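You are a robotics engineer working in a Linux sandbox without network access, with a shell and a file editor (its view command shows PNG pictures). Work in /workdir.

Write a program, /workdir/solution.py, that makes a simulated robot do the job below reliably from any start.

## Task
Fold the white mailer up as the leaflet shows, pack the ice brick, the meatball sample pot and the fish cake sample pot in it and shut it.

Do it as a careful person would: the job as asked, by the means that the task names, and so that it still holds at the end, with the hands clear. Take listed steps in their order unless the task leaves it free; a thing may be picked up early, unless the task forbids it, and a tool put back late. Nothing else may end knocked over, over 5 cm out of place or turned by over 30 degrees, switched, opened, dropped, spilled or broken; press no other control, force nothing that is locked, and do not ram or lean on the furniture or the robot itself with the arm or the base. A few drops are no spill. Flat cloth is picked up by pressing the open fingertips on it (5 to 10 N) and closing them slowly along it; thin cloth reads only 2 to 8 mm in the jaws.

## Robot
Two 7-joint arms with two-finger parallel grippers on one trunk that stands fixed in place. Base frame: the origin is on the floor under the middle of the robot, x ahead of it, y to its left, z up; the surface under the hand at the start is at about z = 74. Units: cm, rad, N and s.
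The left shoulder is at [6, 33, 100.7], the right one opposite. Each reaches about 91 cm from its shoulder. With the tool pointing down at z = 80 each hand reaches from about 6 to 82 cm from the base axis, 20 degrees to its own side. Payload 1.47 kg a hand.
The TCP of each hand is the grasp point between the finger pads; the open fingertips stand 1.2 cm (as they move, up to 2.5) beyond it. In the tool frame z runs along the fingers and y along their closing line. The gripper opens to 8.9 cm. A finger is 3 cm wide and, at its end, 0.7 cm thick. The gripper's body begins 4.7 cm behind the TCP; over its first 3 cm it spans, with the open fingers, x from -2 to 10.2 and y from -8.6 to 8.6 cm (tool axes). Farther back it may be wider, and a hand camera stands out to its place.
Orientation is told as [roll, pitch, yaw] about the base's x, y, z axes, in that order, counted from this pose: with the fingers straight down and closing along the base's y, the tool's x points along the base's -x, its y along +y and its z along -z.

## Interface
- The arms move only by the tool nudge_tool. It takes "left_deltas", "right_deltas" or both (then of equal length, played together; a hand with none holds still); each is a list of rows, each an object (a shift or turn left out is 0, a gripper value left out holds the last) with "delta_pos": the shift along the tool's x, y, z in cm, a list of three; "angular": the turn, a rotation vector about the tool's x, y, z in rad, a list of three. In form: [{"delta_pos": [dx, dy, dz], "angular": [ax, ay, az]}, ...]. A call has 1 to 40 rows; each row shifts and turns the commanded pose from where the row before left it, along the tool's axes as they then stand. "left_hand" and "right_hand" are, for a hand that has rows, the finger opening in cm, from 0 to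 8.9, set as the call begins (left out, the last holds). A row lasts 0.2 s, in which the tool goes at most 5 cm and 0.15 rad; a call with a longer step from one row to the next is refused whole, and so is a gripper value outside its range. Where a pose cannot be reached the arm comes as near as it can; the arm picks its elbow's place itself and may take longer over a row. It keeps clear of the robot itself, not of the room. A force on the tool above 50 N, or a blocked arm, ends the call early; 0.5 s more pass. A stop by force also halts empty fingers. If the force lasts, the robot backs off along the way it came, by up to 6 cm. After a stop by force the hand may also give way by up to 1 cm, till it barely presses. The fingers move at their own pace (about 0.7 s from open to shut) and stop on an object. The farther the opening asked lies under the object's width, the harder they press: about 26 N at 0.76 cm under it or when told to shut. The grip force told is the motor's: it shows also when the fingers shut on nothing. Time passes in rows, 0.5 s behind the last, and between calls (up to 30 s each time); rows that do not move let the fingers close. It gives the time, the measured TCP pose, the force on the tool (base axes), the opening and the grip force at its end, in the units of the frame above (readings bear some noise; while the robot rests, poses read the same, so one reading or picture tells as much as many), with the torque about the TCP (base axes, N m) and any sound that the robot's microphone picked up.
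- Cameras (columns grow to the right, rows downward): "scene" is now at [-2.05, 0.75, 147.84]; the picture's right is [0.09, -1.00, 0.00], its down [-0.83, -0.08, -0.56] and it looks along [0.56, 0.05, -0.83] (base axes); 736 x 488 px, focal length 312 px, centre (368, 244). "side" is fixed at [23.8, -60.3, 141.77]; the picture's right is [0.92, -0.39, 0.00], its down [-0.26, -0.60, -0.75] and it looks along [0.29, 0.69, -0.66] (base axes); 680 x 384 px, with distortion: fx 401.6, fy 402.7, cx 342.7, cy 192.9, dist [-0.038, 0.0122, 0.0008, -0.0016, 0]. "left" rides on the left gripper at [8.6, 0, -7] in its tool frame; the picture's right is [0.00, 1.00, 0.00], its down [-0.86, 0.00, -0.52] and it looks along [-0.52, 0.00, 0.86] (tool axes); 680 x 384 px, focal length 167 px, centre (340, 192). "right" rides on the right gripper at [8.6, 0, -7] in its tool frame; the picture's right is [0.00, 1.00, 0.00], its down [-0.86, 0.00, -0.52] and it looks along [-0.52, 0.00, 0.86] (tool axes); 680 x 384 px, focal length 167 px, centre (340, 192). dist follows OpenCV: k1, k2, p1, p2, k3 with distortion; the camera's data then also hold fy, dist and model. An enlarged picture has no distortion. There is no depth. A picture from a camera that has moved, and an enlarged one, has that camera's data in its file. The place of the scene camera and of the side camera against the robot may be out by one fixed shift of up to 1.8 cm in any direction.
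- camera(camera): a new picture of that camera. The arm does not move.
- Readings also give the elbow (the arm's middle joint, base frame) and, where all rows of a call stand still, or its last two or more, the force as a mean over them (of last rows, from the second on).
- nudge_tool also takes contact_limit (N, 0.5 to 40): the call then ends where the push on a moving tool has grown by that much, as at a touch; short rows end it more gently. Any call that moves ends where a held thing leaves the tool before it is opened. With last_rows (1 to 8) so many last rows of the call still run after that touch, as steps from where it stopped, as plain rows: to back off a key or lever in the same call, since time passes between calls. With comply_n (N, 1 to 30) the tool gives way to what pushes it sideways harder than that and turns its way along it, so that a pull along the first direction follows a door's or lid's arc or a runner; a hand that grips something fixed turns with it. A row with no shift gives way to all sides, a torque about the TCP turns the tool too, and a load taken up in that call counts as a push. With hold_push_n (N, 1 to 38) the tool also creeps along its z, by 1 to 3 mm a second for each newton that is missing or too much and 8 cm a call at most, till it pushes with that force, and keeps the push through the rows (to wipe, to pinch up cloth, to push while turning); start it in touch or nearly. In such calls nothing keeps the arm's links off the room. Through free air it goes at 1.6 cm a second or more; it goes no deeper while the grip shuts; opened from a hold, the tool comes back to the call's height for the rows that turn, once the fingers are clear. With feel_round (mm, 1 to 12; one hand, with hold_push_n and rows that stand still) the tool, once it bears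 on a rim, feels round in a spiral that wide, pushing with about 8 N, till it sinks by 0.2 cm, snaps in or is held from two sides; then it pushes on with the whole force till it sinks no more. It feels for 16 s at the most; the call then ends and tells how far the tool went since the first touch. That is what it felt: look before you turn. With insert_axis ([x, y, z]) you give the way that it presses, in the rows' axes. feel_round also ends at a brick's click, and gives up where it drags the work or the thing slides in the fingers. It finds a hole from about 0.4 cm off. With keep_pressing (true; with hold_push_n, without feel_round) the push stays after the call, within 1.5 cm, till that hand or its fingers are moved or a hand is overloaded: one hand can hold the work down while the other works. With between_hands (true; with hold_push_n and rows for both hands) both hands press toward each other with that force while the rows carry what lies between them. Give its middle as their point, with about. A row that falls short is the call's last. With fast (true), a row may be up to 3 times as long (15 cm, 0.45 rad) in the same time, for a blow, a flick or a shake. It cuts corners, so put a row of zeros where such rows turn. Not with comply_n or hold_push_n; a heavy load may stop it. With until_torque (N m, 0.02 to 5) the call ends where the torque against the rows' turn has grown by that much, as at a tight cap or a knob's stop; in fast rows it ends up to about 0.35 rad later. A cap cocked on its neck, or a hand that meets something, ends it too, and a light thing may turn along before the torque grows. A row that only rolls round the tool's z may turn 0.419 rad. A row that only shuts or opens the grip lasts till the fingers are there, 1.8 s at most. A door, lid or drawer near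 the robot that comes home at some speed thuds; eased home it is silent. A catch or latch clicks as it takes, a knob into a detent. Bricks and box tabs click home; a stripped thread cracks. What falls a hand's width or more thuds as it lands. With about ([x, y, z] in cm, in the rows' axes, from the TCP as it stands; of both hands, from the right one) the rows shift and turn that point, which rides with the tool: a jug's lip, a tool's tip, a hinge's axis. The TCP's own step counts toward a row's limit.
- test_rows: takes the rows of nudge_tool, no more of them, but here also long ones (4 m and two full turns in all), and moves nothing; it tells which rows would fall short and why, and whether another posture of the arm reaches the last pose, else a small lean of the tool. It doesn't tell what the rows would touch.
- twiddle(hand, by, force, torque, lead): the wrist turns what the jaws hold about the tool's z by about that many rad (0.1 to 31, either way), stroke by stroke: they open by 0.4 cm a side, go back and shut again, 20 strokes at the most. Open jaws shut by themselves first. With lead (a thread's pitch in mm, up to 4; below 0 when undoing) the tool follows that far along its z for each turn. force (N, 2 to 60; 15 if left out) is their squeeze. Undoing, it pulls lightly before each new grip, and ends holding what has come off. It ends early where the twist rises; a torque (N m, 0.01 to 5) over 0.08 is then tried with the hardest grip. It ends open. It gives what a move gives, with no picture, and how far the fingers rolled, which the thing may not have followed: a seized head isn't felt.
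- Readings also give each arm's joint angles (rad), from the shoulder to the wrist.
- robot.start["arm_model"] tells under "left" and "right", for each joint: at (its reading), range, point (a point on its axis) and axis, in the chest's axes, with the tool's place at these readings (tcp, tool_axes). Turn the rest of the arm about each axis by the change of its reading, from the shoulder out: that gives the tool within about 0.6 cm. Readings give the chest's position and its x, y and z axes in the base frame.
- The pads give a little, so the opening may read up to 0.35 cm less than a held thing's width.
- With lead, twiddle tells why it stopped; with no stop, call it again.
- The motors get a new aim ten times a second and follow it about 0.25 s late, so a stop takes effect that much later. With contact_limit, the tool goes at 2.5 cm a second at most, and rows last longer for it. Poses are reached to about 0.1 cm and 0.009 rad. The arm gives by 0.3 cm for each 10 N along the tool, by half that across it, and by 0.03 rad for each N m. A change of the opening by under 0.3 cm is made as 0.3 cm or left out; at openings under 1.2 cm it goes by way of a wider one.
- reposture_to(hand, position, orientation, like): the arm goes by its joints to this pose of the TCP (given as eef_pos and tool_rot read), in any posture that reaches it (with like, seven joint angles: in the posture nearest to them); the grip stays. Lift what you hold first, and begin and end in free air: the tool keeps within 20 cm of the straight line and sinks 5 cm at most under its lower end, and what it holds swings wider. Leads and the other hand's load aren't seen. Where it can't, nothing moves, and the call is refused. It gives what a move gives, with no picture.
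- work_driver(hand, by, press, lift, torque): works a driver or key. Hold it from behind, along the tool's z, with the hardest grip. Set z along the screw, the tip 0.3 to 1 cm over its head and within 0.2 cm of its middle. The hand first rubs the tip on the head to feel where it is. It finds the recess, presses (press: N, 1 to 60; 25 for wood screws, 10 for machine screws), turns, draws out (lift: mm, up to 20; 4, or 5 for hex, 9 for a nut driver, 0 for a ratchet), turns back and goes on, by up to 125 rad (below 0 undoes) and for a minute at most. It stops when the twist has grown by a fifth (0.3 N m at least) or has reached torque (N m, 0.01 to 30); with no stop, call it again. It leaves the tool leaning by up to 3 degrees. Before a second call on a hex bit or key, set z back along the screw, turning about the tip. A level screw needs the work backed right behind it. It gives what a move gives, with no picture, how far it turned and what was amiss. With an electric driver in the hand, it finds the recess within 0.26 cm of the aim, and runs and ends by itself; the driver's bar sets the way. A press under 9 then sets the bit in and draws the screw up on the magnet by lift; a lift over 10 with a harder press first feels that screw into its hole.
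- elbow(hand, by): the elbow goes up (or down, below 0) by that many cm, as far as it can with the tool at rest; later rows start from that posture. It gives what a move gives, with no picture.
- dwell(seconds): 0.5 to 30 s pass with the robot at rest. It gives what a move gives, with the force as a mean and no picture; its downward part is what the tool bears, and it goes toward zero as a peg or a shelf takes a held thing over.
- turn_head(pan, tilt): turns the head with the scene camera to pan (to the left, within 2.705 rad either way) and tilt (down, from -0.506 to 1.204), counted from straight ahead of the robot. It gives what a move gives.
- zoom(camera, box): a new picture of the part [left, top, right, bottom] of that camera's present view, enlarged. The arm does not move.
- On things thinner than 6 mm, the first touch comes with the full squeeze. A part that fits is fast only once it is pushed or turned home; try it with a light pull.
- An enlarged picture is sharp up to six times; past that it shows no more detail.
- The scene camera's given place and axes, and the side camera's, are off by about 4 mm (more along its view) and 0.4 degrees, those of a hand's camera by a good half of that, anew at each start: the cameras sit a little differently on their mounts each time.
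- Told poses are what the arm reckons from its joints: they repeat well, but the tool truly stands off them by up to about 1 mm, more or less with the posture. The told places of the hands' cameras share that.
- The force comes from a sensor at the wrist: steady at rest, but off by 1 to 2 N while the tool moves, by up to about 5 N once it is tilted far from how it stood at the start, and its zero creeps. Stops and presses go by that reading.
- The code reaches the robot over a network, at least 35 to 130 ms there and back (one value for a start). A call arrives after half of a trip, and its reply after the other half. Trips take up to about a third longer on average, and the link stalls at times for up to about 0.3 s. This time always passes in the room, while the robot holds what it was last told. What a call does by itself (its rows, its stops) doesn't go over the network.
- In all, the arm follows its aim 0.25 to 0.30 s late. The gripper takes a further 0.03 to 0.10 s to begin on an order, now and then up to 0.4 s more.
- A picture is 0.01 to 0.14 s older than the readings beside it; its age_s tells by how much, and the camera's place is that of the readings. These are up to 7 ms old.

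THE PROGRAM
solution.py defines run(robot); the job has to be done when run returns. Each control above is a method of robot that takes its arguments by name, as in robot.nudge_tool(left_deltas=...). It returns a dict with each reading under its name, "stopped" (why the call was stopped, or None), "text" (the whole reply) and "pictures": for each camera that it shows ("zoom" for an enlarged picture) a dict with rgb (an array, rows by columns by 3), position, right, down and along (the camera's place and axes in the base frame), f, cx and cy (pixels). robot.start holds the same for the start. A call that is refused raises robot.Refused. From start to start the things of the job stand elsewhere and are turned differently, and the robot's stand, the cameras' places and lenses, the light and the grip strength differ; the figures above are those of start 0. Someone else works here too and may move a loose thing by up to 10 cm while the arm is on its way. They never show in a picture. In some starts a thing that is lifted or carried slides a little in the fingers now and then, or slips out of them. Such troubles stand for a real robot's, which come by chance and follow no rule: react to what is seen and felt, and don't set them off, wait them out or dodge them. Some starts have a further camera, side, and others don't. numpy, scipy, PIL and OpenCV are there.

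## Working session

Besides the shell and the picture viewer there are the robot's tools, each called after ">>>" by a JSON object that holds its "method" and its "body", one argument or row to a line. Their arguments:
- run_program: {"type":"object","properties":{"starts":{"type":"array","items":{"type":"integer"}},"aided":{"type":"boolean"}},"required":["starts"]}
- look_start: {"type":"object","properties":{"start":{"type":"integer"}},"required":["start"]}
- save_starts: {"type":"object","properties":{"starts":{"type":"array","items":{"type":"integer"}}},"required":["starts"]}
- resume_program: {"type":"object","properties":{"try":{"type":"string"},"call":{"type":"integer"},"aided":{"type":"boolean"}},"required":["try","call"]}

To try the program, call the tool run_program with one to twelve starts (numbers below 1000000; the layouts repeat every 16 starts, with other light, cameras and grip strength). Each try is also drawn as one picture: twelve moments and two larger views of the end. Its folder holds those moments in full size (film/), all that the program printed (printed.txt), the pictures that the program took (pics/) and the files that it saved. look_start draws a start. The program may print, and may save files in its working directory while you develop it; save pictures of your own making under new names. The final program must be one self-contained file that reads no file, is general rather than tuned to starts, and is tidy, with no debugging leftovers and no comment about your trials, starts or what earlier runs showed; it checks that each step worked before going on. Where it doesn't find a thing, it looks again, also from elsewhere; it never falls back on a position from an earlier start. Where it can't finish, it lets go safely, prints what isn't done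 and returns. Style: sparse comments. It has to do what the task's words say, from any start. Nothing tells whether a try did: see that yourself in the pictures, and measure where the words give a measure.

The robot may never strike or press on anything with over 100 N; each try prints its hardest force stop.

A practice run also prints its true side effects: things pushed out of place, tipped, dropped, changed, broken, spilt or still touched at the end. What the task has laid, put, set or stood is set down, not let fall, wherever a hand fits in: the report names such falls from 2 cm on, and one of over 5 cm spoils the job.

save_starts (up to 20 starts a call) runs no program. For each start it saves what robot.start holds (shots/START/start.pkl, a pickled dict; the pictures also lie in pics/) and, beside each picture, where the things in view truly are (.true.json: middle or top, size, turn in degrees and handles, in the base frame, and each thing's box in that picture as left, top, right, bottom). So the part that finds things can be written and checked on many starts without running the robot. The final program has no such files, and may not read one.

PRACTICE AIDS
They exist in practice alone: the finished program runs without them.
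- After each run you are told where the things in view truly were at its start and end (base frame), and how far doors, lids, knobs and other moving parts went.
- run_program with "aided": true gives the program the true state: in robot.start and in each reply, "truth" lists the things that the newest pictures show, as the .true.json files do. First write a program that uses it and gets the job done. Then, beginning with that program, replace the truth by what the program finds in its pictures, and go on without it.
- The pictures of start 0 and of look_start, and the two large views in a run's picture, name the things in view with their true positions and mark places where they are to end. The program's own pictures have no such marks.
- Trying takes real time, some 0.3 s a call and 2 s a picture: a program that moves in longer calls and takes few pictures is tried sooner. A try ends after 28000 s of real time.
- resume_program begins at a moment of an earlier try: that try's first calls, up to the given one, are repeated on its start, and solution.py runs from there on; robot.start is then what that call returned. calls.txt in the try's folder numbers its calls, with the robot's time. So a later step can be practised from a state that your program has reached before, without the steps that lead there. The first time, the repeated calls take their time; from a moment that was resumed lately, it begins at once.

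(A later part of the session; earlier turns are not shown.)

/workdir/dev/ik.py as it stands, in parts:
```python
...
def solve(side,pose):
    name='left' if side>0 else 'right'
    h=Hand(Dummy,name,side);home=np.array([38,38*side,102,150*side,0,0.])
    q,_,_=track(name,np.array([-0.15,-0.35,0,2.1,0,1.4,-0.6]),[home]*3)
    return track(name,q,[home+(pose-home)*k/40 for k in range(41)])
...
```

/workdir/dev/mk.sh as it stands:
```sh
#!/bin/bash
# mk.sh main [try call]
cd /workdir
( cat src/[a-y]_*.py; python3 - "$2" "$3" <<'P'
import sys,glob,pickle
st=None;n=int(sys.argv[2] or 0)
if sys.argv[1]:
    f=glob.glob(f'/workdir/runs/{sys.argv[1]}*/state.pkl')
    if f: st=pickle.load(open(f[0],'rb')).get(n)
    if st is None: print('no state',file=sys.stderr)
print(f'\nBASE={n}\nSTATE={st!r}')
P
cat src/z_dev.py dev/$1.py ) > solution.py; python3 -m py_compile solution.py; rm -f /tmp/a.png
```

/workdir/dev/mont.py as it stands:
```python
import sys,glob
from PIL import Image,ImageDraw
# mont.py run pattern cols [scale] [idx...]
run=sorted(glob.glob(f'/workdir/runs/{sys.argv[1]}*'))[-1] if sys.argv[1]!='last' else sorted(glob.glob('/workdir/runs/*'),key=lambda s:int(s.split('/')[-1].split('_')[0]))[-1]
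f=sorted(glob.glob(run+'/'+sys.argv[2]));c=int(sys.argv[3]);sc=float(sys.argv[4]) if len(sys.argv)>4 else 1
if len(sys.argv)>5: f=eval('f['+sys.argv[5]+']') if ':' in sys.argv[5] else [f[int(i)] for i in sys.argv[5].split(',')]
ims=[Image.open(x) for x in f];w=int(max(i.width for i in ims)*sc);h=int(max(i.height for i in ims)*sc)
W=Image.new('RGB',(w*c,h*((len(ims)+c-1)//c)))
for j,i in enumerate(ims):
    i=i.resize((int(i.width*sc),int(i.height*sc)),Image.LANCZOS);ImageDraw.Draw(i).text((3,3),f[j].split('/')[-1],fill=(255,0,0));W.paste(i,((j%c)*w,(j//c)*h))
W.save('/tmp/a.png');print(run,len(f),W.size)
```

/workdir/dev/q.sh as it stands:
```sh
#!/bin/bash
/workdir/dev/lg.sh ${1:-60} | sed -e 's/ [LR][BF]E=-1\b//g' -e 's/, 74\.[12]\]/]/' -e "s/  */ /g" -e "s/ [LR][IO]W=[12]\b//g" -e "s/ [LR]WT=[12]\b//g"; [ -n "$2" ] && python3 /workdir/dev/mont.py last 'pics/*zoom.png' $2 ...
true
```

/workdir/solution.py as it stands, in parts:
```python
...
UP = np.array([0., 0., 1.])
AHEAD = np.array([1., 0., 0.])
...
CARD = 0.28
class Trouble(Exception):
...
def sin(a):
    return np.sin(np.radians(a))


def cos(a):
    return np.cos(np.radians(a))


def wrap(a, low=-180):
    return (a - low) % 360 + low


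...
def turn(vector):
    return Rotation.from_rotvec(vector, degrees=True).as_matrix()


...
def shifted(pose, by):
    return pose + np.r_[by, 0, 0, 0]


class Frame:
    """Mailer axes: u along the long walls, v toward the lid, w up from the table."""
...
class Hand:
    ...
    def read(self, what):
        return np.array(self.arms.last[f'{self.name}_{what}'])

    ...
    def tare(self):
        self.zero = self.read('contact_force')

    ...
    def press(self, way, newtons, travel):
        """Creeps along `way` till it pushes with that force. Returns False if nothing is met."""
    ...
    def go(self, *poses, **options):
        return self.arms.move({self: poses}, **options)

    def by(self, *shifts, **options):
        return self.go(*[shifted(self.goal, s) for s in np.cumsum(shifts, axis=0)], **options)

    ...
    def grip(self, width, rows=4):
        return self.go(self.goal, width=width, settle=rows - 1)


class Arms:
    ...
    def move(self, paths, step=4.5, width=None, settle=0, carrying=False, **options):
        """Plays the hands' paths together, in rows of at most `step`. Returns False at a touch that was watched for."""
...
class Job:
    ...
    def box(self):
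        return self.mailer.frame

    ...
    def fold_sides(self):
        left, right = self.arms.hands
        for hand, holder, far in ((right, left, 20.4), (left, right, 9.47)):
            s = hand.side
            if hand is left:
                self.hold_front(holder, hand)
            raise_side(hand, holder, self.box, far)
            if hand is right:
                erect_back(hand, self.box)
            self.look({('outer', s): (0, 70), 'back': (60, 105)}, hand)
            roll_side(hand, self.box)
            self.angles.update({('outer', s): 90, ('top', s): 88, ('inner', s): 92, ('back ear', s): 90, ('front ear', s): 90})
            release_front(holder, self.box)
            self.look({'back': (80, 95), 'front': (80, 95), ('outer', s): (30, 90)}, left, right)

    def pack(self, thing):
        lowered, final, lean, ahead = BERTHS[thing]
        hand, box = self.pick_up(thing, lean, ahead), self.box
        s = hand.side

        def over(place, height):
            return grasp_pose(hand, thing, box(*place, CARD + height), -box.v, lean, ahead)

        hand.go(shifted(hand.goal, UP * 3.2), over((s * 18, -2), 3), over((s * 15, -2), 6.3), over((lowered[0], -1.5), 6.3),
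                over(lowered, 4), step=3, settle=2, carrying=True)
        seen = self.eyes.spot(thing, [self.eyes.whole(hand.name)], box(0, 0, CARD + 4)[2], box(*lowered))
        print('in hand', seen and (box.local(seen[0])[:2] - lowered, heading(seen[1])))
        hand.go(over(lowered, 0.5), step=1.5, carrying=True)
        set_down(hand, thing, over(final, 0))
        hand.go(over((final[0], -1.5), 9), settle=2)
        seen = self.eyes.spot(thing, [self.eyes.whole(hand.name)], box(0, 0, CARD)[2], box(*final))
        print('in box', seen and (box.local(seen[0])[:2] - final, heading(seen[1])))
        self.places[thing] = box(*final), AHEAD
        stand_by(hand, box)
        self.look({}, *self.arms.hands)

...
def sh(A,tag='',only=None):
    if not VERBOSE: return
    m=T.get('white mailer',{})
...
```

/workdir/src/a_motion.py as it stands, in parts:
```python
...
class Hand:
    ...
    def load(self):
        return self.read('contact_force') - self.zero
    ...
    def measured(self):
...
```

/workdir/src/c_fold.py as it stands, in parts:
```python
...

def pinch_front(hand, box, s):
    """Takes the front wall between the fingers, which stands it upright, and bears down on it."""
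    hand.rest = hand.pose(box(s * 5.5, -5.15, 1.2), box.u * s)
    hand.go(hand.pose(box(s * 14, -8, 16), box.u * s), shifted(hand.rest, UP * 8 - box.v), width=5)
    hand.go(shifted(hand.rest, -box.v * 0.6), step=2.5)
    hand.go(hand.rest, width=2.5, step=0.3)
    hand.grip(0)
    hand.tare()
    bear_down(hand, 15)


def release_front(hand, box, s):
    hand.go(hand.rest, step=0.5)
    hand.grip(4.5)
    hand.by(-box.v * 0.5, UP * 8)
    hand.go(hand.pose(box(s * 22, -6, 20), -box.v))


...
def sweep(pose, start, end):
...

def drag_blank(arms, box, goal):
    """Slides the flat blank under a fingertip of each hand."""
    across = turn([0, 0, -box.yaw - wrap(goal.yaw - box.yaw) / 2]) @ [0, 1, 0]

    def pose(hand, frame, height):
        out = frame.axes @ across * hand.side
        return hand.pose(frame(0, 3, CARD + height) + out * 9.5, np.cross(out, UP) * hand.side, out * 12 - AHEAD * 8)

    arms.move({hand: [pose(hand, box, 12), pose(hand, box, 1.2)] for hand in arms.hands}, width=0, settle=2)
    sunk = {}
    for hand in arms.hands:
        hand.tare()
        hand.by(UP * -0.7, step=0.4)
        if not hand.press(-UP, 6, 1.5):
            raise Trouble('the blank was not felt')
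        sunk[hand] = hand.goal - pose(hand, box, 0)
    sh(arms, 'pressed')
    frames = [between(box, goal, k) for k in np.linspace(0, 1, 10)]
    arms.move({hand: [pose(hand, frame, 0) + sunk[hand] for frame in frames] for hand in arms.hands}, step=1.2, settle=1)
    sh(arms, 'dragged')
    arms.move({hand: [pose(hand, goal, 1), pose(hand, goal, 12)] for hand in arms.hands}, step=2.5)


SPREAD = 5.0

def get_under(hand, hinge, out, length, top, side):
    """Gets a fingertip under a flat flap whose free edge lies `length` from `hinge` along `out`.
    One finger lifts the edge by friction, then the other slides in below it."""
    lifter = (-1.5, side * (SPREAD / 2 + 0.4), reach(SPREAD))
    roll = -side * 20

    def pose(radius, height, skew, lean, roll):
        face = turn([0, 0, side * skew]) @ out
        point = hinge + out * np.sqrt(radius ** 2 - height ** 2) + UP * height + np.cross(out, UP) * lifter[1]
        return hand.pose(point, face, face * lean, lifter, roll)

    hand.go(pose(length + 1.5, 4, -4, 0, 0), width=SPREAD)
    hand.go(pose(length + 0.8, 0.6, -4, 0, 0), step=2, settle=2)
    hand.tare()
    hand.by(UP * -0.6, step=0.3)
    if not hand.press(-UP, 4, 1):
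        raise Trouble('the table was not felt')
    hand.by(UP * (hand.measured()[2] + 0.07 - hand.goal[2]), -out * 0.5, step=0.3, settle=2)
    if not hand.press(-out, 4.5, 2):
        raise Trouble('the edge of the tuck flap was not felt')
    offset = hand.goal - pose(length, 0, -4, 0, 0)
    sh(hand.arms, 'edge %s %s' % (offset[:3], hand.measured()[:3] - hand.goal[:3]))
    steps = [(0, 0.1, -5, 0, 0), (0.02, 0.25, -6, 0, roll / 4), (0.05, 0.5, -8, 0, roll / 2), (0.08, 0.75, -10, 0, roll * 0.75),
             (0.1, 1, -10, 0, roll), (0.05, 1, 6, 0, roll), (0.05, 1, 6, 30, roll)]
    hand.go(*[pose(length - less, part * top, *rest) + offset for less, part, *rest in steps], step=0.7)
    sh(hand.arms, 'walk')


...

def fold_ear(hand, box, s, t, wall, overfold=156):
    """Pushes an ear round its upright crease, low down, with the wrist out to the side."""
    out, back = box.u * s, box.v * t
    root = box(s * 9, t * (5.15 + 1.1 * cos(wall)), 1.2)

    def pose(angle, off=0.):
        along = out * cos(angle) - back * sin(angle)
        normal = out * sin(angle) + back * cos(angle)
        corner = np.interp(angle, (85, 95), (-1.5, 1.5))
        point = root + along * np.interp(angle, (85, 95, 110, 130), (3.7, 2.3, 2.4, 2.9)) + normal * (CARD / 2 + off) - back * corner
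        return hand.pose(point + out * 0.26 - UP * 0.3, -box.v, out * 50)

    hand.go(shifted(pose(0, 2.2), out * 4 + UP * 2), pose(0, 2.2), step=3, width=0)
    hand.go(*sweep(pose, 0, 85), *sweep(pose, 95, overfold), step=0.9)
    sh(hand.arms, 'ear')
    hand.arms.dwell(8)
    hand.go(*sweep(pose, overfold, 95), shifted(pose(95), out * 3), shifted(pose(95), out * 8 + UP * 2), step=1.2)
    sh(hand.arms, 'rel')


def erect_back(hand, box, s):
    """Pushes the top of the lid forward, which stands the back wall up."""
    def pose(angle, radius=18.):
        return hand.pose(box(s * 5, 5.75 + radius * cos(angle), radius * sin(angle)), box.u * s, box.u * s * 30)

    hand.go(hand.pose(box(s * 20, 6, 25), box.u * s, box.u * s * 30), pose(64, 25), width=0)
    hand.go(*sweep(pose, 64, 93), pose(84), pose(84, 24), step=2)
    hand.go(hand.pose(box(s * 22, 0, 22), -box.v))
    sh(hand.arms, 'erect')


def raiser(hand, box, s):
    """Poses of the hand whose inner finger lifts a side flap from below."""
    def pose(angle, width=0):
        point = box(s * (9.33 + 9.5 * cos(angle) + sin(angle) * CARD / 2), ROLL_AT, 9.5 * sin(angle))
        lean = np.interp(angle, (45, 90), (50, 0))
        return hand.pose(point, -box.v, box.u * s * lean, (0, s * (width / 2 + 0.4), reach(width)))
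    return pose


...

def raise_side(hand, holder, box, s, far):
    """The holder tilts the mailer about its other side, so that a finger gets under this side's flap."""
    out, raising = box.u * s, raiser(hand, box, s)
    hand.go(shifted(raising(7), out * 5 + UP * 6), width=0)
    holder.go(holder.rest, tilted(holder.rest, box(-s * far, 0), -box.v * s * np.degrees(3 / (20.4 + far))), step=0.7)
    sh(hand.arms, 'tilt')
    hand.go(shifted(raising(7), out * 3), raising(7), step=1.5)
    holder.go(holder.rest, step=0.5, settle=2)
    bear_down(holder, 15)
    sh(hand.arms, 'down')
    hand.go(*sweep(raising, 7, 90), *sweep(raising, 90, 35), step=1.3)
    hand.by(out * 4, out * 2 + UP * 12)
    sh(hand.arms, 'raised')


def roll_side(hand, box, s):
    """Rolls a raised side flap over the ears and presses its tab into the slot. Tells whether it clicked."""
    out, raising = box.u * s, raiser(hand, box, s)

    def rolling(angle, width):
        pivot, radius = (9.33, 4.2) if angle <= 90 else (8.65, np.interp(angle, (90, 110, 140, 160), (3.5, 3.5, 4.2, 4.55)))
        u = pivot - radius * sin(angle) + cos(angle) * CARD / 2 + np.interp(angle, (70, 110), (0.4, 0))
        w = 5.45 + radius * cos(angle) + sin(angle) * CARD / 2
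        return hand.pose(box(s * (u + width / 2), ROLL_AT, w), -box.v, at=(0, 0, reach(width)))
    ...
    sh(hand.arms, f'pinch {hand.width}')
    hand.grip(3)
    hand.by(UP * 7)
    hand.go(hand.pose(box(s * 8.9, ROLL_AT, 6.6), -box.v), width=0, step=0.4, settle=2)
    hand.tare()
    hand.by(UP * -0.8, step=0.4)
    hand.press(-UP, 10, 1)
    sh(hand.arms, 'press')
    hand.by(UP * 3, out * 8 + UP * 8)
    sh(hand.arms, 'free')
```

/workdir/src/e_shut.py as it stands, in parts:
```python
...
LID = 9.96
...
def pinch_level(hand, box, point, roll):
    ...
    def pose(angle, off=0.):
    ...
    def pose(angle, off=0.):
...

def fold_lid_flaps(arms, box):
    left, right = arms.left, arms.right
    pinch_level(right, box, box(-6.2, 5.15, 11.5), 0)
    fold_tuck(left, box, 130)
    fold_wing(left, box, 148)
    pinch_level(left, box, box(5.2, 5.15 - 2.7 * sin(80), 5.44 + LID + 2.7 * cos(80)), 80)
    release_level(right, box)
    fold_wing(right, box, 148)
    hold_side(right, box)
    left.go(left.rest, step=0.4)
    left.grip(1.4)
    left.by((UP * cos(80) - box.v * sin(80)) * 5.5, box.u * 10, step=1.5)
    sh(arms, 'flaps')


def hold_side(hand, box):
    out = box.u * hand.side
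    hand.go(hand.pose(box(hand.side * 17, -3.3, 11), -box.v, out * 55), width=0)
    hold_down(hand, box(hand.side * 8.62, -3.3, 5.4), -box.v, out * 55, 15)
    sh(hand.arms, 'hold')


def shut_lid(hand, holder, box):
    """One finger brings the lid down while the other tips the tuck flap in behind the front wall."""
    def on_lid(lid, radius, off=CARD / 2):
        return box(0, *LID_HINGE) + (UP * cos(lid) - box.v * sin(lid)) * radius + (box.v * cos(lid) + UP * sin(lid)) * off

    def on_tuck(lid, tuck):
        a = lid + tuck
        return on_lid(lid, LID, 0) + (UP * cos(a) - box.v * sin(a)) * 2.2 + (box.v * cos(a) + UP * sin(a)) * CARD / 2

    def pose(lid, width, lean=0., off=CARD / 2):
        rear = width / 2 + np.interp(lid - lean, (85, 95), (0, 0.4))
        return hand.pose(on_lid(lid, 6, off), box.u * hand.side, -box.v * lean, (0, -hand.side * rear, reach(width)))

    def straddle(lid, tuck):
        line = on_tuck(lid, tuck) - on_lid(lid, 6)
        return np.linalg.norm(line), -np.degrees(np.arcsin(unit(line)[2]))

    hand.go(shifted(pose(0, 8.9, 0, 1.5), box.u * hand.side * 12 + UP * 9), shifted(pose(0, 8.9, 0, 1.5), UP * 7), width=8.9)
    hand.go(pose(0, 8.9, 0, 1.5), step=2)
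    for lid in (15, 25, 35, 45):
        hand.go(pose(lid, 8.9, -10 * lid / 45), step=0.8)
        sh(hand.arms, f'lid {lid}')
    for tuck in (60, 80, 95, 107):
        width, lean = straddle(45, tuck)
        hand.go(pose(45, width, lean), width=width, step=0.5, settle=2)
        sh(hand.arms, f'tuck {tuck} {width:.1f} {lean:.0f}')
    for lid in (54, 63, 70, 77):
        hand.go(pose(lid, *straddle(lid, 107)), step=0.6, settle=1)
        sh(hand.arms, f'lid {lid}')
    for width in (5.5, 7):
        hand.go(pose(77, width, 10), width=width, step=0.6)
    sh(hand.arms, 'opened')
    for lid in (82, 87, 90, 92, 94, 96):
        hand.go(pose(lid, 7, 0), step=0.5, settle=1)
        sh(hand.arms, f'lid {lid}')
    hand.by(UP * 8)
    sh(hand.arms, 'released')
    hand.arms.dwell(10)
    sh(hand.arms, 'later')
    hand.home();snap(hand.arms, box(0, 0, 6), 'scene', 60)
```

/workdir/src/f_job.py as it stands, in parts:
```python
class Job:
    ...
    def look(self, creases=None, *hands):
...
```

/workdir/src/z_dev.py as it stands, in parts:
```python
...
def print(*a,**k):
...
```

```bash
cd /workdir && cat > /tmp/ed.py <<'EOF'
import re
def sub(s, a, b, n=1):
    assert s.count(a) >= 1, a
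    return s.replace(a, b) if n == 0 else s.replace(a, b, n)
p='src/c_fold.py'; s=open(p).read()
i=s.index('def drag_blank'); j=s.index('SPREAD = 5.0')
s=s[:i]+'''def slide_path(box, goal):
    """The blank is first slid to its place and then turned there."""
    def frame(middle, yaw):
        return Frame(*(middle - turn([0, 0, yaw]) @ [0, 3, 0]), yaw)

    return [frame(middle, box.yaw) for middle in np.linspace(box(0, 3), goal(0, 3), 8)] \\
        + [frame(goal(0, 3), box.yaw + angle) for angle in np.linspace(0, wrap(goal.yaw - box.yaw), 12)]


def drag_pose(hand, box, goal, frame, height):
    out = turn([0, 0, frame.yaw - box.yaw - wrap(goal.yaw - box.yaw) / 2]) @ [0, hand.side, 0]
    return hand.pose(frame(0, 3, CARD + height) + out * 9.5, np.cross(out, UP) * hand.side, out * 12 - AHEAD * 8)


def drag_blank(arms, box, goal):
    """Slides the flat blank under a fingertip of each hand."""
    arms.move({hand: [drag_pose(hand, box, goal, box, 1.2)] for hand in arms.hands}, settle=2)
    sunk = {}
    for hand in arms.hands:
        hand.tare()
        hand.by(UP * -0.7, step=0.4)
        if not hand.press(-UP, 6, 1.5):
            raise Trouble('the blank was not felt')
        sunk[hand] = hand.goal - drag_pose(hand, box, goal, box, 0)
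    sh(arms, 'pressed')
    arms.move({hand: [drag_pose(hand, box, goal, frame, 0) + sunk[hand] for frame in slide_path(box, goal)]
               for hand in arms.hands}, step=1.2, settle=1)
    sh(arms, 'dragged')
    arms.move({hand: [drag_pose(hand, box, goal, goal, height) for height in (1, 14)] for hand in arms.hands}, step=2.5)


'''+s[j:]
s=sub(s,'''    if not hand.press(-out, 4.5, 2):
        raise Trouble('the edge of the tuck flap was not felt')
''','''    hand.press(-out, 4.5, 1.5)
''')
s=sub(s,'''def pinch_front(hand, box, s):
    """Takes the front wall between the fingers, which stands it upright, and bears down on it."""
''','''def stand_by(hand, box):
    """Beside the mailer, with the hand camera on it."""
    hand.go(hand.pose(box(hand.side * 21, -4, 18), -box.v), settle=1)


def pinch_front(hand, box):
    """Takes the front wall between the fingers, which stands it upright, and bears down on it."""
    s = hand.side
''')
s=sub(s,'def release_front(hand, box, s):','def release_front(hand, box):')
s=sub(s,'''    hand.go(hand.pose(box(s * 22, -6, 20), -box.v))
''','''    stand_by(hand, box)
''')
s=sub(s,'def fold_ear(hand, box, s, t, wall, overfold=156):','def fold_ear(hand, box, t, wall, overfold):')
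s=sub(s,'''    out, back = box.u * s, box.v * t
    root = box(s * 9,''','''    out, back = box.u * hand.side, box.v * t
    root = box(hand.side * 9,''')
s=sub(s,'''    hand.go(shifted(pose(0, 2.2), out * 4 + UP * 2), pose(0, 2.2), step=3, width=0)
''','''    hand.go(shifted(pose(0, 2.2), out * 7 + UP * 8), width=0)
    hand.go(shifted(pose(0, 2.2), out * 4 + UP * 2), pose(0, 2.2), step=3)
''')
s=sub(s,'''def erect_back(hand, box, s):
    """Pushes the top of the lid forward, which stands the back wall up."""
''','''def erect_back(hand, box):
    """Pushes the top of the lid forward, which stands the back wall up."""
    s = hand.side

''')
s=sub(s,'''    hand.go(hand.pose(box(s * 22, 0, 22), -box.v))
''','''    hand.go(hand.pose(box(s * 22, 0, 24), -box.v))
    stand_by(hand, box)
''')
s=sub(s,'''def raiser(hand, box, s):
    """Poses of the hand whose inner finger lifts a side flap from below."""
''','''def raiser(hand, box):
    """Poses of the hand whose inner finger lifts a side flap from below."""
    s = hand.side

''')
s=sub(s,'def raise_side(hand, holder, box, s, far):','def raise_side(hand, holder, box, far):')
s=sub(s,'''    out, raising = box.u * s, raiser(hand, box, s)
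''','''    s = hand.side
    out, raising = box.u * s, raiser(hand, box)
''',0)
s=sub(s,'''    hand.by(out * 4, out * 2 + UP * 12)
''','''    hand.by(out * 4, out * 2 + UP * 12)
    stand_by(hand, box)
''')
s=sub(s,'def roll_side(hand, box, s):','def roll_side(hand, box):')
s=sub(s,'''    hand.by(UP * 3, out * 8 + UP * 8)
''','''    hand.by(UP * 3)
    stand_by(hand, box)
''')
open(p,'w').write(s)

p='src/e_shut.py'; s=open(p).read()
i=s.index('def fold_lid_flaps'); j=s.index('def hold_side')
s=s[:i]+'''def pinch_tuck(hand, box):
    pinch_level(hand, box, box(hand.side * 5.2, 5.15 - 2.7 * sin(80), 5.44 + LID + 2.7 * cos(80)), 80)


def release_tuck(hand, box):
    hand.go(hand.rest, step=0.4)
    hand.grip(1.4)
    hand.by((UP * cos(80) - box.v * sin(80)) * 5.5, box.u * hand.side * 10, step=1.5)
    sh(hand.arms, 'flaps')


'''+s[j:]
s=sub(s,'def shut_lid(hand, holder, box):','def shut_lid(hand, box, start):')
i=s.index('    hand.go(shifted(pose(0, 8.9, 0, 1.5), box.u'); j=s.index('    for tuck in (60, 80, 95, 107):')
s=s[:i]+'''    def lowering(lid, off=CARD / 2):
        return pose(lid, 8.9, -10 * lid / 45, off)

    hand.go(shifted(lowering(start, 1.5), box.u * hand.side * 12 + UP * 9), shifted(lowering(start, 1.5), UP * 7), width=8.9)
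    hand.go(lowering(start, 1.5), step=2)
    hand.go(*sweep(lowering, start, 45), step=0.8)
    sh(hand.arms, 'lid 45')
'''+s[j:]
i=s.index('    for lid in (82, 87, 90, 92')
s=s[:i]+'''    for lid in (82, 87, 90, 93, 95):
        hand.go(pose(lid, 7, 0), step=0.5, settle=1)
        sh(hand.arms, f'lid {lid}')
    hand.by(UP * 8)
    sh(hand.arms, 'released')
'''
open(p,'w').write(s)
EOF
python3 /tmp/ed.py && dev/mk.sh full && python3 -m pyflakes solution.py 2>&1 | head; ls runs | tail -3
```

```text
python3.13: No module named pyflakes
051_start12
052_start12
053_start3
```

>>> {"method": "run_program", "body": {
  "starts": [3],
  "aided": true
}}

```text
start 3: the program ran to its end; ended at 83 s after 61 calls; force stops 1, the hardest at 50 N; side effects: sample box front is still touched; sample box back is still touched; sample box left back ear is still touched; picture: runs/054_start3/film.png
truly, at the start (base frame, cm): white mailer middle [38.8, -4.6, 74.1], turned -67.0 degrees; ice brick middle [39.5, -27.9, 75.0], turned -95.0 degrees; white mailer inside top [39.2, -4.5, 74.3], turned -67.0 degrees; meatball sample pot middle [60.1, 22.6, 75.1], turned -88.0 degrees; fish cake sample pot middle [47.7, 18.6, 75.1], turned -61.0 degrees; white mailer right outer wall middle [43.6, -15.7, 74.1], turned to -0.0 degrees (shut 90.0, open 0.0); white mailer right wall top middle [44.7, -18.4, 74.1], turned to -0.0 degrees (shut 90.0, open 0.0); white mailer right inner wall middle [45.9, -21.1, 74.1], turned to 0.0 degrees (shut 90.0, open 0.0); white mailer right back ear middle [50.3, -11.9, 74.1], turned to 0.0 degrees (shut 90.0, open 0.0); white mailer right front ear middle [36.2, -18.0, 74.1], turned to -0.0 degrees (shut 90.0, open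 0.0); white mailer back wall middle [46.0, -1.5, 74.1], turned to -0.0 degrees (shut 90.0, open 0.0); white mailer front wall middle [31.7, -7.7, 74.1], turned to 0.0 degrees (shut 90.0, open 0.0); white mailer right lid wing middle [57.1, -7.8, 74.1], turned to 0.0 degrees (shut 90.0, open 0.0); white mailer lid middle [53.0, 1.5, 74.1], turned to -0.0 degrees (shut 90.0, open 0.0); white mailer left back ear middle [41.4, 8.7, 74.1], turned to 0.0 degrees (shut 90.0, open 0.0); white mailer left lid wing middle [49.1, 10.8, 74.1], turned to 0.0 degrees (shut 90.0, open 0.0)
truly, at the end (base frame, cm): white mailer middle [33.9, 0.9, 74.1], turned -62.0 degrees; ice brick middle [39.8, -44.0, 75.0], turned -90.0 degrees; white mailer inside top [34.3, 1.1, 74.3], turned -62.0 degrees; meatball sample pot middle [60.1, 22.6, 75.1], turned -88.0 degrees; fish cake sample pot middle [60.1, 34.0, 75.1], turned -62.0 degrees; white mailer left back ear middle [35.5, 14.4, 74.1], turned to 0.0 degrees (shut 90.0, open 0.0); white mailer front wall middle [27.0, -2.7, 74.1], turned to 0.0 degrees (shut 90.0, open 0.0); white mailer left lid wing middle [43.0, 17.0, 74.2], turned to 0.6 degrees (shut 90.0, open 0.0); white mailer right front ear middle [32.3, -12.6, 74.2], turned to 0.2 degrees (shut 90.0, open 0.0); white mailer back wall middle [40.9, 4.5, 74.1], turned to -0.0 degrees (shut 90.0, open 0.0); white mailer right outer wall middle [39.5, -9.8, 74.2], turned to 0.0 degrees (shut 90.0, open 0.0); white mailer left outer wall middle [28.4, 11.5, 74.2], turned to 0.3 degrees (shut 90.0, open 0.0); white mailer lid middle [47.6, 8.0, 74.2], turned to 0.0 degrees (shut 90.0, open 0.0); white mailer left wall top middle [27.0, 14.2, 74.2], turned to -0.0 degrees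 (shut 90.0, open 0.0); white mailer right wall top middle [40.9, -12.4, 74.2], turned to -0.0 degrees (shut 90.0, open 0.0); white mailer left inner wall middle [25.6, 16.7, 74.2], turned to -0.0 degrees (shut 90.0, open 0.0)
truly, parts that move: white mailer right outer wall turns from 90 (shut) to 0 (open) degrees: -0 at the start, -0 to -0 on the way, 0 at the end; white mailer right wall top turns from 90 (shut) to 0 (open) degrees: -0 at the start, -0 to -0 on the way, -0 at the end; white mailer right inner wall turns from 90 (shut) to 0 (open) degrees: 0 at the start, 0 to 0 on the way, -0 at the end; white mailer right back ear turns from 90 (shut) to 0 (open) degrees: 0 at the start, 0 to 0 on the way, 0 at the end; white mailer right front ear turns from 90 (shut) to 0 (open) degrees: -0 at the start, -0 to 0.2 on the way, 0.2 at the end; white mailer back wall turns from 90 (shut) to 0 (open) degrees: -0 at the start, -0 to -0 on the way, -0 at the end; white mailer front wall turns from 90 (shut) to 0 (open) degrees: 0 at the start, 0 to 0 on the way, 0 at the end; white mailer right lid wing turns from 90 (shut) to 0 (open) degrees: 0 at the start, 0 to 0 on the way, 0 at the end
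```

```bash
cd /workdir && dev/q.sh 60; cat dev/lg.sh; ls runs/054_start3 runs/054_start3/film
```

```text
== survey 0 0.0
8 spot ice (array([ 39.76, -27.82]), -4) ('err', array([0.26, 0.08]), -95.0)
8 spot meat (array([60.09, 22.78]), 80) ('err', array([-0.01, 0.18]), -88.0)
8 spot fish (array([47.76, 18.81]), -5) ('err', array([0.06, 0.21]), -61.0)
edge 23.0 places dict_values([(array([ 39.76, -27.82, 74. ]), array([ 1. , -0.07, 0. ])), (array([60.09, 22.78, 74. ]), array([0.18, 0.98, 0. ])), (array([47.76, 18.81, 74. ]), array([ 1. , -0.09, 0. ]))])
== room 8 6.0
10 spot ice (array([ 39.78, -27.88]), -4) ('err', array([0.28, 0.02]), -95.0)
park ice brick [ 40. -44. 74.]
22 spot fish (array([47.54, 18.55]), -10) ('err', array([-0.16, -0.05]), -61.0)
29 spot fish (array([54.16, 22.22]), 2) ('err', array([-0.14, 0.02]), -62.0)
31 spot fish (array([54.19, 22.26]), -15) ('err', array([-0.11, 0.06]), -62.0)
park fish cake sample pot [60. 34. 74.]
== place 43 55.9
44 look [38.96 -4.45] 293.4 q=0.99 err [0.16 0.15] 0.4 
60 pressed L [-1.7 1. 6. ] R [-0.7 -1.3 5.1] [38.8, -4.6] -67.0 0 
61 STOP stopped in row 23 (right hand): the force on the tool passed its limit at 50 N (the readings are fro
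TROUBLE a move ended early: stopped in row 23 (right hand): the force on the tool passed its limit at 50 N (the readings are from after the stop); the commanded pose is now the measured one
61 L [-0.7 0.4 2.2] R [ 2.2 -3.9 10.7] [33.9, 0.9] -62.0 0 
#!/bin/bash
d=$(ls -d /workdir/runs/* | sort -t/ -k4 -n | tail -1); cat $d/log.txt | cut -c1-360 | head -${1:-70}
runs/054_start3:
calls.txt
film
film.png
log.txt
looks.pkl
pics
printed.txt
solution.py
state.pkl

runs/054_start3/film:
00_0s.png
01_6s.png
02_12s.png
03_18s.png
04_24s.png
05_37s.png
06_43s.png
07_54s.png
08_61s.png
09_67s.png
10_83s.png
11_83s.png
```

View /workdir/runs/054_start3/film.png

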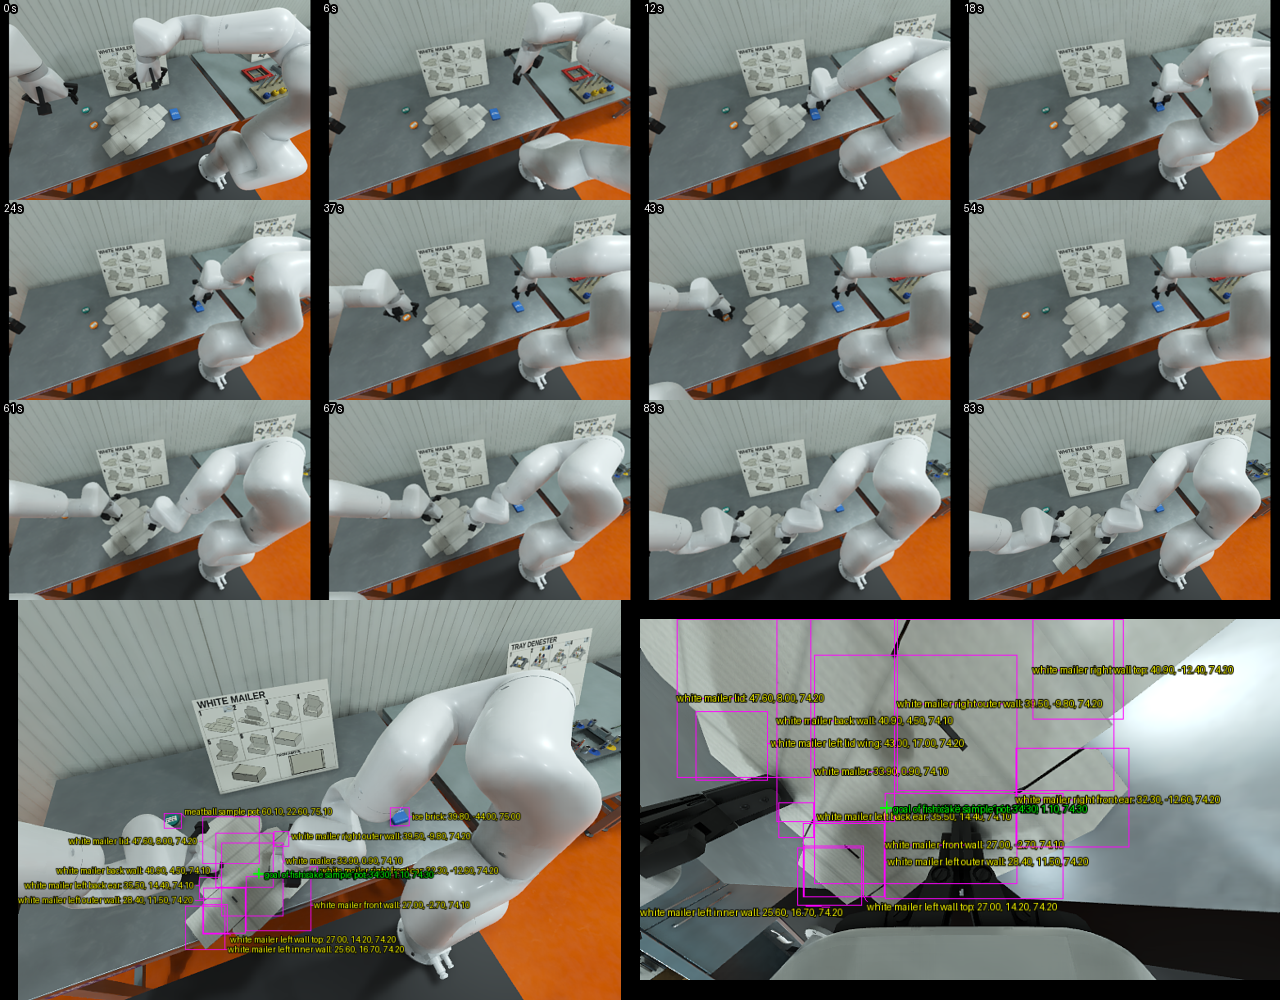

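```bash
cd /workdir && tail -22 runs/054_start3/calls.txt | cut -c1-300; cat dev/ik.py | head -80
```

```text
40 51.6 s nudge_tool
41 52.5 s nudge_tool
42 54.5 s reposture_to
43 55.9 s reposture_to
44 56.0 s zoom
45 58.9 s nudge_tool
46 60.8 s nudge_tool
47 61.8 s nudge_tool
48 63.2 s nudge_tool
49 64.6 s nudge_tool
50 65.8 s nudge_tool
51 66.8 s nudge_tool
52 68.2 s nudge_tool
53 69.4 s nudge_tool
54 70.6 s nudge_tool
55 71.8 s nudge_tool
56 73.0 s nudge_tool
57 74.2 s nudge_tool
58 75.4 s nudge_tool
59 76.6 s nudge_tool
60 77.8 s nudge_tool
61 82.8 s nudge_tool
import pickle,numpy as np,sys
from scipy.spatial.transform import Rotation as Ro
exec(open('/workdir/src/a_motion.py').read())
np.set_printoptions(precision=2,suppress=True,linewidth=200)
st=pickle.load(open('/workdir/shots/3/start.pkl','rb'))
def fk(name,q):
    m=st['arm_model'][name];R=np.eye(3);t=np.zeros(3);P=[];W=[]
    for a,p,w,qq in zip(m['at'],m['point'],m['axis'],q):
        p=R@np.array(p)+t;w=R@np.array(w);P.append(p);W.append(w)
        r=Ro.from_rotvec(w*(qq-a)).as_matrix();R=r@R;t=r@(t-p)+p
    x=R@np.array(m['tcp'])+t;ax=R@np.array(m['tool_axes']).T
    J=np.array([np.r_[np.cross(w,x-p),w*20] for p,w in zip(P,W)]).T
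    o=np.array([0,0,100.7])
    return x+o,ax,J,np.array(P)+o
def track(name,q,poses):
    lim=np.array(st['arm_model'][name]['range'])
    for p in poses:
        for it in range(6):
            x,ax,J,P=fk(name,q)
            e=np.r_[tcp(p)-x,Ro.from_matrix(axes(p)@ax.T).as_rotvec()*20]
            q=q+J.T@np.linalg.solve(J@J.T+.1*np.eye(6),e)
    return q,np.linalg.norm(e),P
class Dummy:
    table=74
def solve(side,pose):
    name='left' if side>0 else 'right'
    h=Hand(Dummy,name,side);home=np.array([38,38*side,102,150*side,0,0.])
    q,_,_=track(name,np.array([-0.15,-0.35,0,2.1,0,1.4,-0.6]),[home]*3)
    return track(name,q,[home+(pose-home)*k/40 for k in range(41)])
if __name__=='__main__':
    for side in (1,-1):
      h=Hand(Dummy,'',side)
      for xc in (42,58):
        for cam in (-1,1):
            for y,lean in ((0,(0,0,0)),(12,(0,50,0)),(6,(0,50,0)),(9,(20*cam,0,0)),(0,(35*cam,0,0))):
                q,e,P=solve(side,h.pose(np.array([xc,y*side,76.]),(cam,0,0),np.array(lean)*[1,side,1]))
                print(side,xc,'cam',cam,y,lean,q,round(e,2),'elbow',P[3])
```

View /workdir/runs/054_start3/film/10_83s.png

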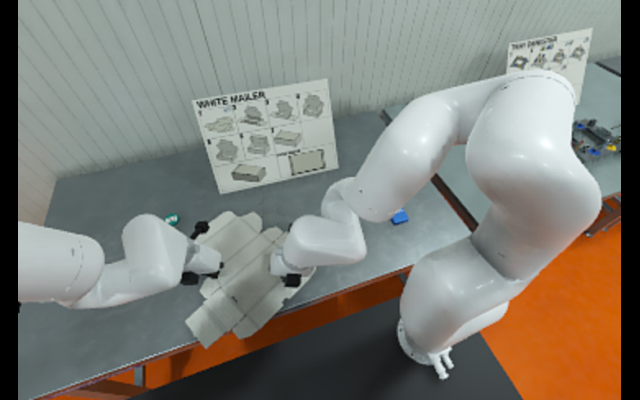

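```bash
cd /workdir && cat > dev/t1.py <<'EOF'
VERBOSE=True;CHEAT=True;STOP=None
def main(J):
    arms=J.arms;goal=J.flat_goal;J.look();box=J.box
    arms.move({hand: [drag_pose(hand, box, goal, box, 12)] for hand in arms.hands}, width=0)
    arms.move({hand: [drag_pose(hand, box, goal, box, 1.2)] for hand in arms.hands}, settle=2)
    sunk = {}
    for hand in arms.hands:
        hand.tare()
        hand.by(UP * -0.7, step=0.4)
        hand.press(-UP, 6, 1.5)
        sunk[hand] = hand.goal - drag_pose(hand, box, goal, box, 0)
    print(sunk.values())
    for frame in slide_path(box, goal)[1::2]:
        arms.move({hand: [drag_pose(hand, box, goal, frame, 0) + sunk[hand]] for hand in arms.hands}, step=1.2, settle=1)
        sh(arms,'%.0f'%frame.yaw)
        for h in arms.hands: print('   ',h.goal,h.measured()-h.goal,h.read('joint angles'),h.read('elbow'))
EOF
dev/mk.sh t1 054 43; python3 -c "
import pickle
st=pickle.load(open('/workdir/shots/3/start.pkl','rb'));print(st['arm_model']['right']['range'],st['arm_model']['left']['range'])"
```

```text
[[-3.05433, 3.05433], [-2.02458, 2.05949], [-3.05433, 3.05433], [-0.05236, 3.15905], [-3.05433, 3.05433], [-1.65806, 3.10669], [-3.05433, 3.05433]] [[-3.05433, 3.05433], [-2.02458, 2.05949], [-3.05433, 3.05433], [-0.05236, 3.15905], [-3.05433, 3.05433], [-1.65806, 3.10669], [-3.05433, 3.05433]]
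```

>>> {"method": "resume_program", "body": {
  "try": "054_start3",
  "call": 43,
  "aided": true
}}

```text
start 3: the program ran to its end; ended at 80 s after 17 calls; force stops 1, the hardest at 50 N; side effects: sample box front is still touched; sample box back is still touched; sample box left back ear is still touched; picture: runs/055_start3/film.png
truly, at the start (base frame, cm): white mailer middle [38.8, -4.6, 74.1], turned -67.0 degrees; ice brick middle [39.5, -27.9, 75.0], turned -95.0 degrees; white mailer inside top [39.2, -4.5, 74.3], turned -67.0 degrees; meatball sample pot middle [60.1, 22.6, 75.1], turned -88.0 degrees; fish cake sample pot middle [47.7, 18.6, 75.1], turned -61.0 degrees; white mailer right outer wall middle [43.6, -15.7, 74.1], turned to -0.0 degrees (shut 90.0, open 0.0); white mailer right wall top middle [44.7, -18.4, 74.1], turned to -0.0 degrees (shut 90.0, open 0.0); white mailer right inner wall middle [45.9, -21.1, 74.1], turned to 0.0 degrees (shut 90.0, open 0.0); white mailer right back ear middle [50.3, -11.9, 74.1], turned to 0.0 degrees (shut 90.0, open 0.0); white mailer right front ear middle [36.2, -18.0, 74.1], turned to -0.0 degrees (shut 90.0, open 0.0); white mailer back wall middle [46.0, -1.5, 74.1], turned to -0.0 degrees (shut 90.0, open 0.0); white mailer front wall middle [31.7, -7.7, 74.1], turned to 0.0 degrees (shut 90.0, open 0.0); white mailer right lid wing middle [57.1, -7.8, 74.1], turned to 0.0 degrees (shut 90.0, open 0.0); white mailer lid middle [53.0, 1.5, 74.1], turned to -0.0 degrees (shut 90.0, open 0.0); white mailer left back ear middle [41.4, 8.7, 74.1], turned to 0.0 degrees (shut 90.0, open 0.0); white mailer left lid wing middle [49.1, 10.8, 74.1], turned to 0.0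 degrees (shut 90.0, open 0.0)
truly, at the end (base frame, cm): white mailer middle [34.0, 0.8, 74.1], turned -62.0 degrees; ice brick middle [39.8, -44.0, 75.0], turned -90.0 degrees; white mailer inside top [34.3, 1.0, 74.3], turned -62.0 degrees; meatball sample pot middle [60.1, 22.6, 75.1], turned -88.0 degrees; fish cake sample pot middle [60.1, 34.0, 75.1], turned -62.0 degrees; white mailer left back ear middle [35.4, 14.3, 74.2], turned to 0.0 degrees (shut 90.0, open 0.0); white mailer front wall middle [27.1, -2.9, 74.1], turned to 0.0 degrees (shut 90.0, open 0.0); white mailer left lid wing middle [42.9, 17.0, 74.2], turned to 0.6 degrees (shut 90.0, open 0.0); white mailer right front ear middle [32.6, -12.7, 74.2], turned to 0.2 degrees (shut 90.0, open 0.0); white mailer back wall middle [40.9, 4.5, 74.1], turned to -0.0 degrees (shut 90.0, open 0.0); white mailer right outer wall middle [39.7, -9.8, 74.2], turned to 0.1 degrees (shut 90.0, open 0.0); white mailer left outer wall middle [28.3, 11.4, 74.2], turned to 0.2 degrees (shut 90.0, open 0.0); white mailer lid middle [47.6, 8.1, 74.2], turned to 0.1 degrees (shut 90.0, open 0.0); white mailer left wall top middle [26.9, 14.0, 74.2], turned to -0.0 degrees (shut 90.0, open 0.0); white mailer right wall top middle [41.1, -12.4, 74.2], turned to -0.0 degrees (shut 90.0, open 0.0); white mailer left inner wall middle [25.5, 16.6, 74.2], turned to -0.0 degrees (shut 90.0, open 0.0)
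truly, parts that move: white mailer right outer wall turns from 90 (shut) to 0 (open) degrees: -0 at the start, -0 to 0.1 on the way, 0.1 at the end; white mailer right wall top turns from 90 (shut) to 0 (open) degrees: -0 at the start, -0 to -0 on the way, -0 at the end; white mailer right inner wall turns from 90 (shut) to 0 (open) degrees: 0 at the start, 0 to 0 on the way, -0 at the end; white mailer right back ear turns from 90 (shut) to 0 (open) degrees: 0 at the start, 0 to 0 on the way, 0 at the end; white mailer right front ear turns from 90 (shut) to 0 (open) degrees: -0 at the start, -0 to 0.2 on the way, 0.2 at the end; white mailer back wall turns from 90 (shut) to 0 (open) degrees: -0 at the start, -0.1 to -0 on the way, -0 at the end; white mailer front wall turns from 90 (shut) to 0 (open) degrees: 0 at the start, 0 to 0 on the way, 0 at the end; white mailer right lid wing turns from 90 (shut) to 0 (open) degrees: 0 at the start, 0 to 0 on the way, 0 at the end
```

```bash
cd /workdir && dev/q.sh 60
```

```text
44 look [38.96 -4.45] 293.4 q=0.99 err [0.16 0.15] 0.4 
dict_values([array([ 0. , 0. , -0.34, 0. , 0. , 0. ]), array([0. , 0. , 0.09, 0. , 0. , 0. ])])
55 293 L [ 0.5 -1.7 5.8] R [ 1.4 -0.2 2.5] [38.3, -3.9] -67.0 0 
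 [ 45.97 5.58 74.11 146.72 -10.03 -1.42] [ 0.29 -0.14 0.35 -0.28 -0.07 -0.3 ] [ 0.3 0.35 0.26 2.3 0.13 0.39 -0.16] [ 19.71 27.3 126.48]
 [ 35.54 -10.31 74.54 -213.28 10.03 -14.58] [ 0.07 0.06 0.05 -0.15 0.07 -0.23] [ 0.1 0.08 0.34 2.77 -1.1 -0.03 2.11] [ 13.2 -30.51 129.5 ]
56 293 L [ 1.9 -1.6 6.5] R [ 2. -1.1 4.7] [36.7, -2.4] -67.0 0 
 [ 44.05 7.37 74.06 146.72 -10.03 -1.42] [ 0.3 -0.12 0.42 -0.28 -0.13 -0.39] [ 0.27 0.29 0.28 2.39 0.17 0.36 -0.2 ] [ 18.3 28.1 127.41]
 [ 33.62 -8.52 74.49 -213.28 10.03 -14.58] [ 0.07 -0.07 0.09 -0.16 0.18 -0.17] [ 0.18 0.07 0.33 2.76 -1.2 -0.01 2.29] [ 12.73 -30. 129.5 ]
57 293 L [ 2.1 -2.5 7.2] R [ 1.9 -1.2 6. ] [35.0, -0.8] -67.0 0 
 [ 42.13 9.15 74. 146.72 -10.03 -1.42] [ 0.33 -0.14 0.46 -0.29 -0.19 -0.49] [ 0.23 0.23 0.31 2.48 0.21 0.33 -0.26] [ 16.8 28.8 128.08]
 [ 31.71 -6.73 74.43 -213.28 10.03 -14.58] [ 0.02 -0.07 0.1 -0.16 0.18 -0.17] [ 0.24 0.07 0.35 2.76 -1.23 0.02 2.4 ] [ 12.28 -29.6 129.59]
58 293 L [ 3. -2.4 8.7] R [ 1.8 -2.9 10.3] [33.5, 0.8] -67.0 0 
 [ 40.21 10.94 73.94 146.72 -10.03 -1.42] [ 0.41 -0.18 0.53 -0.29 -0.22 -0.54] [ 0.2 0.17 0.34 2.57 0.28 0.3 -0.32] [ 15.2 29.39 128.78]
 [ 29.79 -4.94 74.37 -213.28 10.03 -14.58] [ 0.13 -0.06 0.15 -0.16 0.23 -0.2 ] [ 0.3 0.07 0.39 2.75 -1.25 0.05 2.5 ] [ 11.88 -29.11 129.59]
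59 299 L [ 3.2 -1.9 8.5] R [-4.4 2.1 11.6] [33.6, 0.7] -66.0 0 
 [ 39.35 11.45 73.94 152.77 -10.67 -2.51] [ 0.49 -0.14 0.56 0.13 -0.44 -0.72] [ 0.19 0.14 0.36 2.62 0.36 0.26 -0.28] [ 14.4 29.5 129.1]
 [ 30.65 -5.45 74.37 -207.23 10.67 -13.49] [-0.28 0.23 0.14 0.05 0.72 0.2 ] [ 0.25 0.08 0.4 2.76 -1.15 0.01 2.27] [ 12.29 -29.3 129.51]
60 STOP stopped in row 4 (right hand): the force on the tool passed its limit at 50 N (the readings are from
TROUBLE a move ended early: stopped in row 4 (right hand): the force on the tool passed its limit at 50 N (the readings are from after the stop); the commanded pose is now the measured one
60 L [-0.2 -0.3 1.3] R [ 1.6 -2.9 9.6] [34.0, 0.8] -62.0 0 
```

```bash
cd /workdir && cat > /tmp/k.py <<'EOF'
exec(open('/workdir/dev/ik.py').read().split("if __name__")[0])
for side,p in ((-1,[35.54,-10.31,74.54,-213.28,10.03,-14.58]),(-1,[29.79,-4.94,74.37,-213.28,10.03,-14.58]),(1,[45.97,5.58,74.11,146.72,-10.03,-1.42]),(1,[39.35,11.45,73.94,152.77,-10.67,-2.51])):
    q,e,P=solve(side,np.array(p));print(q,e,P[3],P[5])
for n in ('left','right'):
    m=st['arm_model'][n];print(np.array(m['point']),np.array(m['axis']),m['at'],m['tcp'])
EOF
python3 /tmp/k.py; cat dev/top.py | head -30
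```

```text
[ 0.01  0.09  0.42  2.77 -1.11 -0.02  2.12] 9.137502006356107e-06 [ 13.33 -30.75 129.46] [ 28.65 -22.45  98.98]
[-1.03 -0.12  2.01  2.87  0.17 -0.07  1.41] 2.0471712382090282e-07 [  7.11 -25.65 129.53] [ 18.17 -15.03  97.94]
[ 0.22  0.36  0.33  2.31  0.06  0.38 -0.11] 3.71747894647295e-14 [ 20.25  28.05 126.36] [ 38.53  13.69 100.03]
[ 0.18  0.15  0.37  2.63  0.34  0.25 -0.26] 6.879891096830792e-12 [ 14.67  29.54 128.96] [30.75 18.03 99.94]
[[ 6.   33.    0.  ]
 [ 6.   33.    0.  ]
 [-2.16 39.4  27.4 ]
 [ 2.43 37.6  29.19]
 [34.65 23.63 29.28]
 [34.65 23.63 29.28]
 [41.57 20.44 19.59]] [[ 0.    0.   -1.  ]
 [ 0.62  0.79  0.  ]
 [ 0.28 -0.22 -0.94]
 [ 0.4   0.91 -0.1 ]
 [-0.89  0.41  0.22]
 [ 0.42  0.91 -0.  ]
 [-0.    0.    1.  ]] [0.66514, -0.36198, -0.27279, 2.14047, -0.09652, 1.35001, -2.71224] [41.58, 20.41, 4.61]
[[  6.   -33.     0.  ]
 [  6.   -33.     0.  ]
 [  4.95 -42.08  27.84]
 [  9.39 -39.46  28.86]
 [ 37.93 -19.4   24.87]
 [ 37.93 -19.4   24.87]
 [ 43.91 -14.68  15.19]] [[ 0.    0.    1.  ]
 [-0.99  0.11  0.  ]
 [-0.04 -0.31  0.95]
 [-0.53  0.81  0.24]
 [ 0.74  0.59 -0.32]
 [-0.62  0.78 -0.  ]
 [ 0.    0.   -1.  ]] [1.45613, -0.3173, -0.89745, 2.11255, -0.26145, 1.23988, -2.47261] [43.93, -14.67, 0.21]
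import json,numpy as np,cv2,sys
def load(f):
    j=json.load(open(f+'.json'));j['rgb']=cv2.imread(f+'.png');return j
def proj(p,P):
    d=P-np.array(p['position']);z=d@np.array(p['along'])
    return np.stack([p['cx']+p['f']*(d@np.array(p['right']))/z,p['cy']+p['f']*(d@np.array(p['down']))/z],-1)
S=2.8
X,Y=np.meshgrid(np.arange(105,10,-1/S),np.arange(70,-70,-1/S),indexing='ij')
P=np.stack([X,Y,74+0*X],-1)
ims=[]
for s in range(16):
    p=load(f'shots/{s}/pics/000_scene');q=proj(p,P).astype(np.float32)
    im=cv2.remap(p['rgb'],q[...,0]-.5,q[...,1]-.5,cv2.INTER_LINEAR)
    for x in range(20,101,20): cv2.line(im,(0,int((105-x)*S)),(12,int((105-x)*S)),(0,0,255));cv2.putText(im,str(x),(12,int((105-x)*S)+4),0,.35,(0,0,255))
    for y in (-50,0,50): cv2.line(im,(int((70-y)*S),im.shape[0]),(int((70-y)*S),im.shape[0]-15),(0,0,255))
    cv2.putText(im,str(s),(350,15),0,.6,(0,0,255),2)
    ims.append(im)
cv2.imwrite('/tmp/a.png',np.vstack([np.hstack(ims[i:i+4]) for i in range(0,16,4)]))
```

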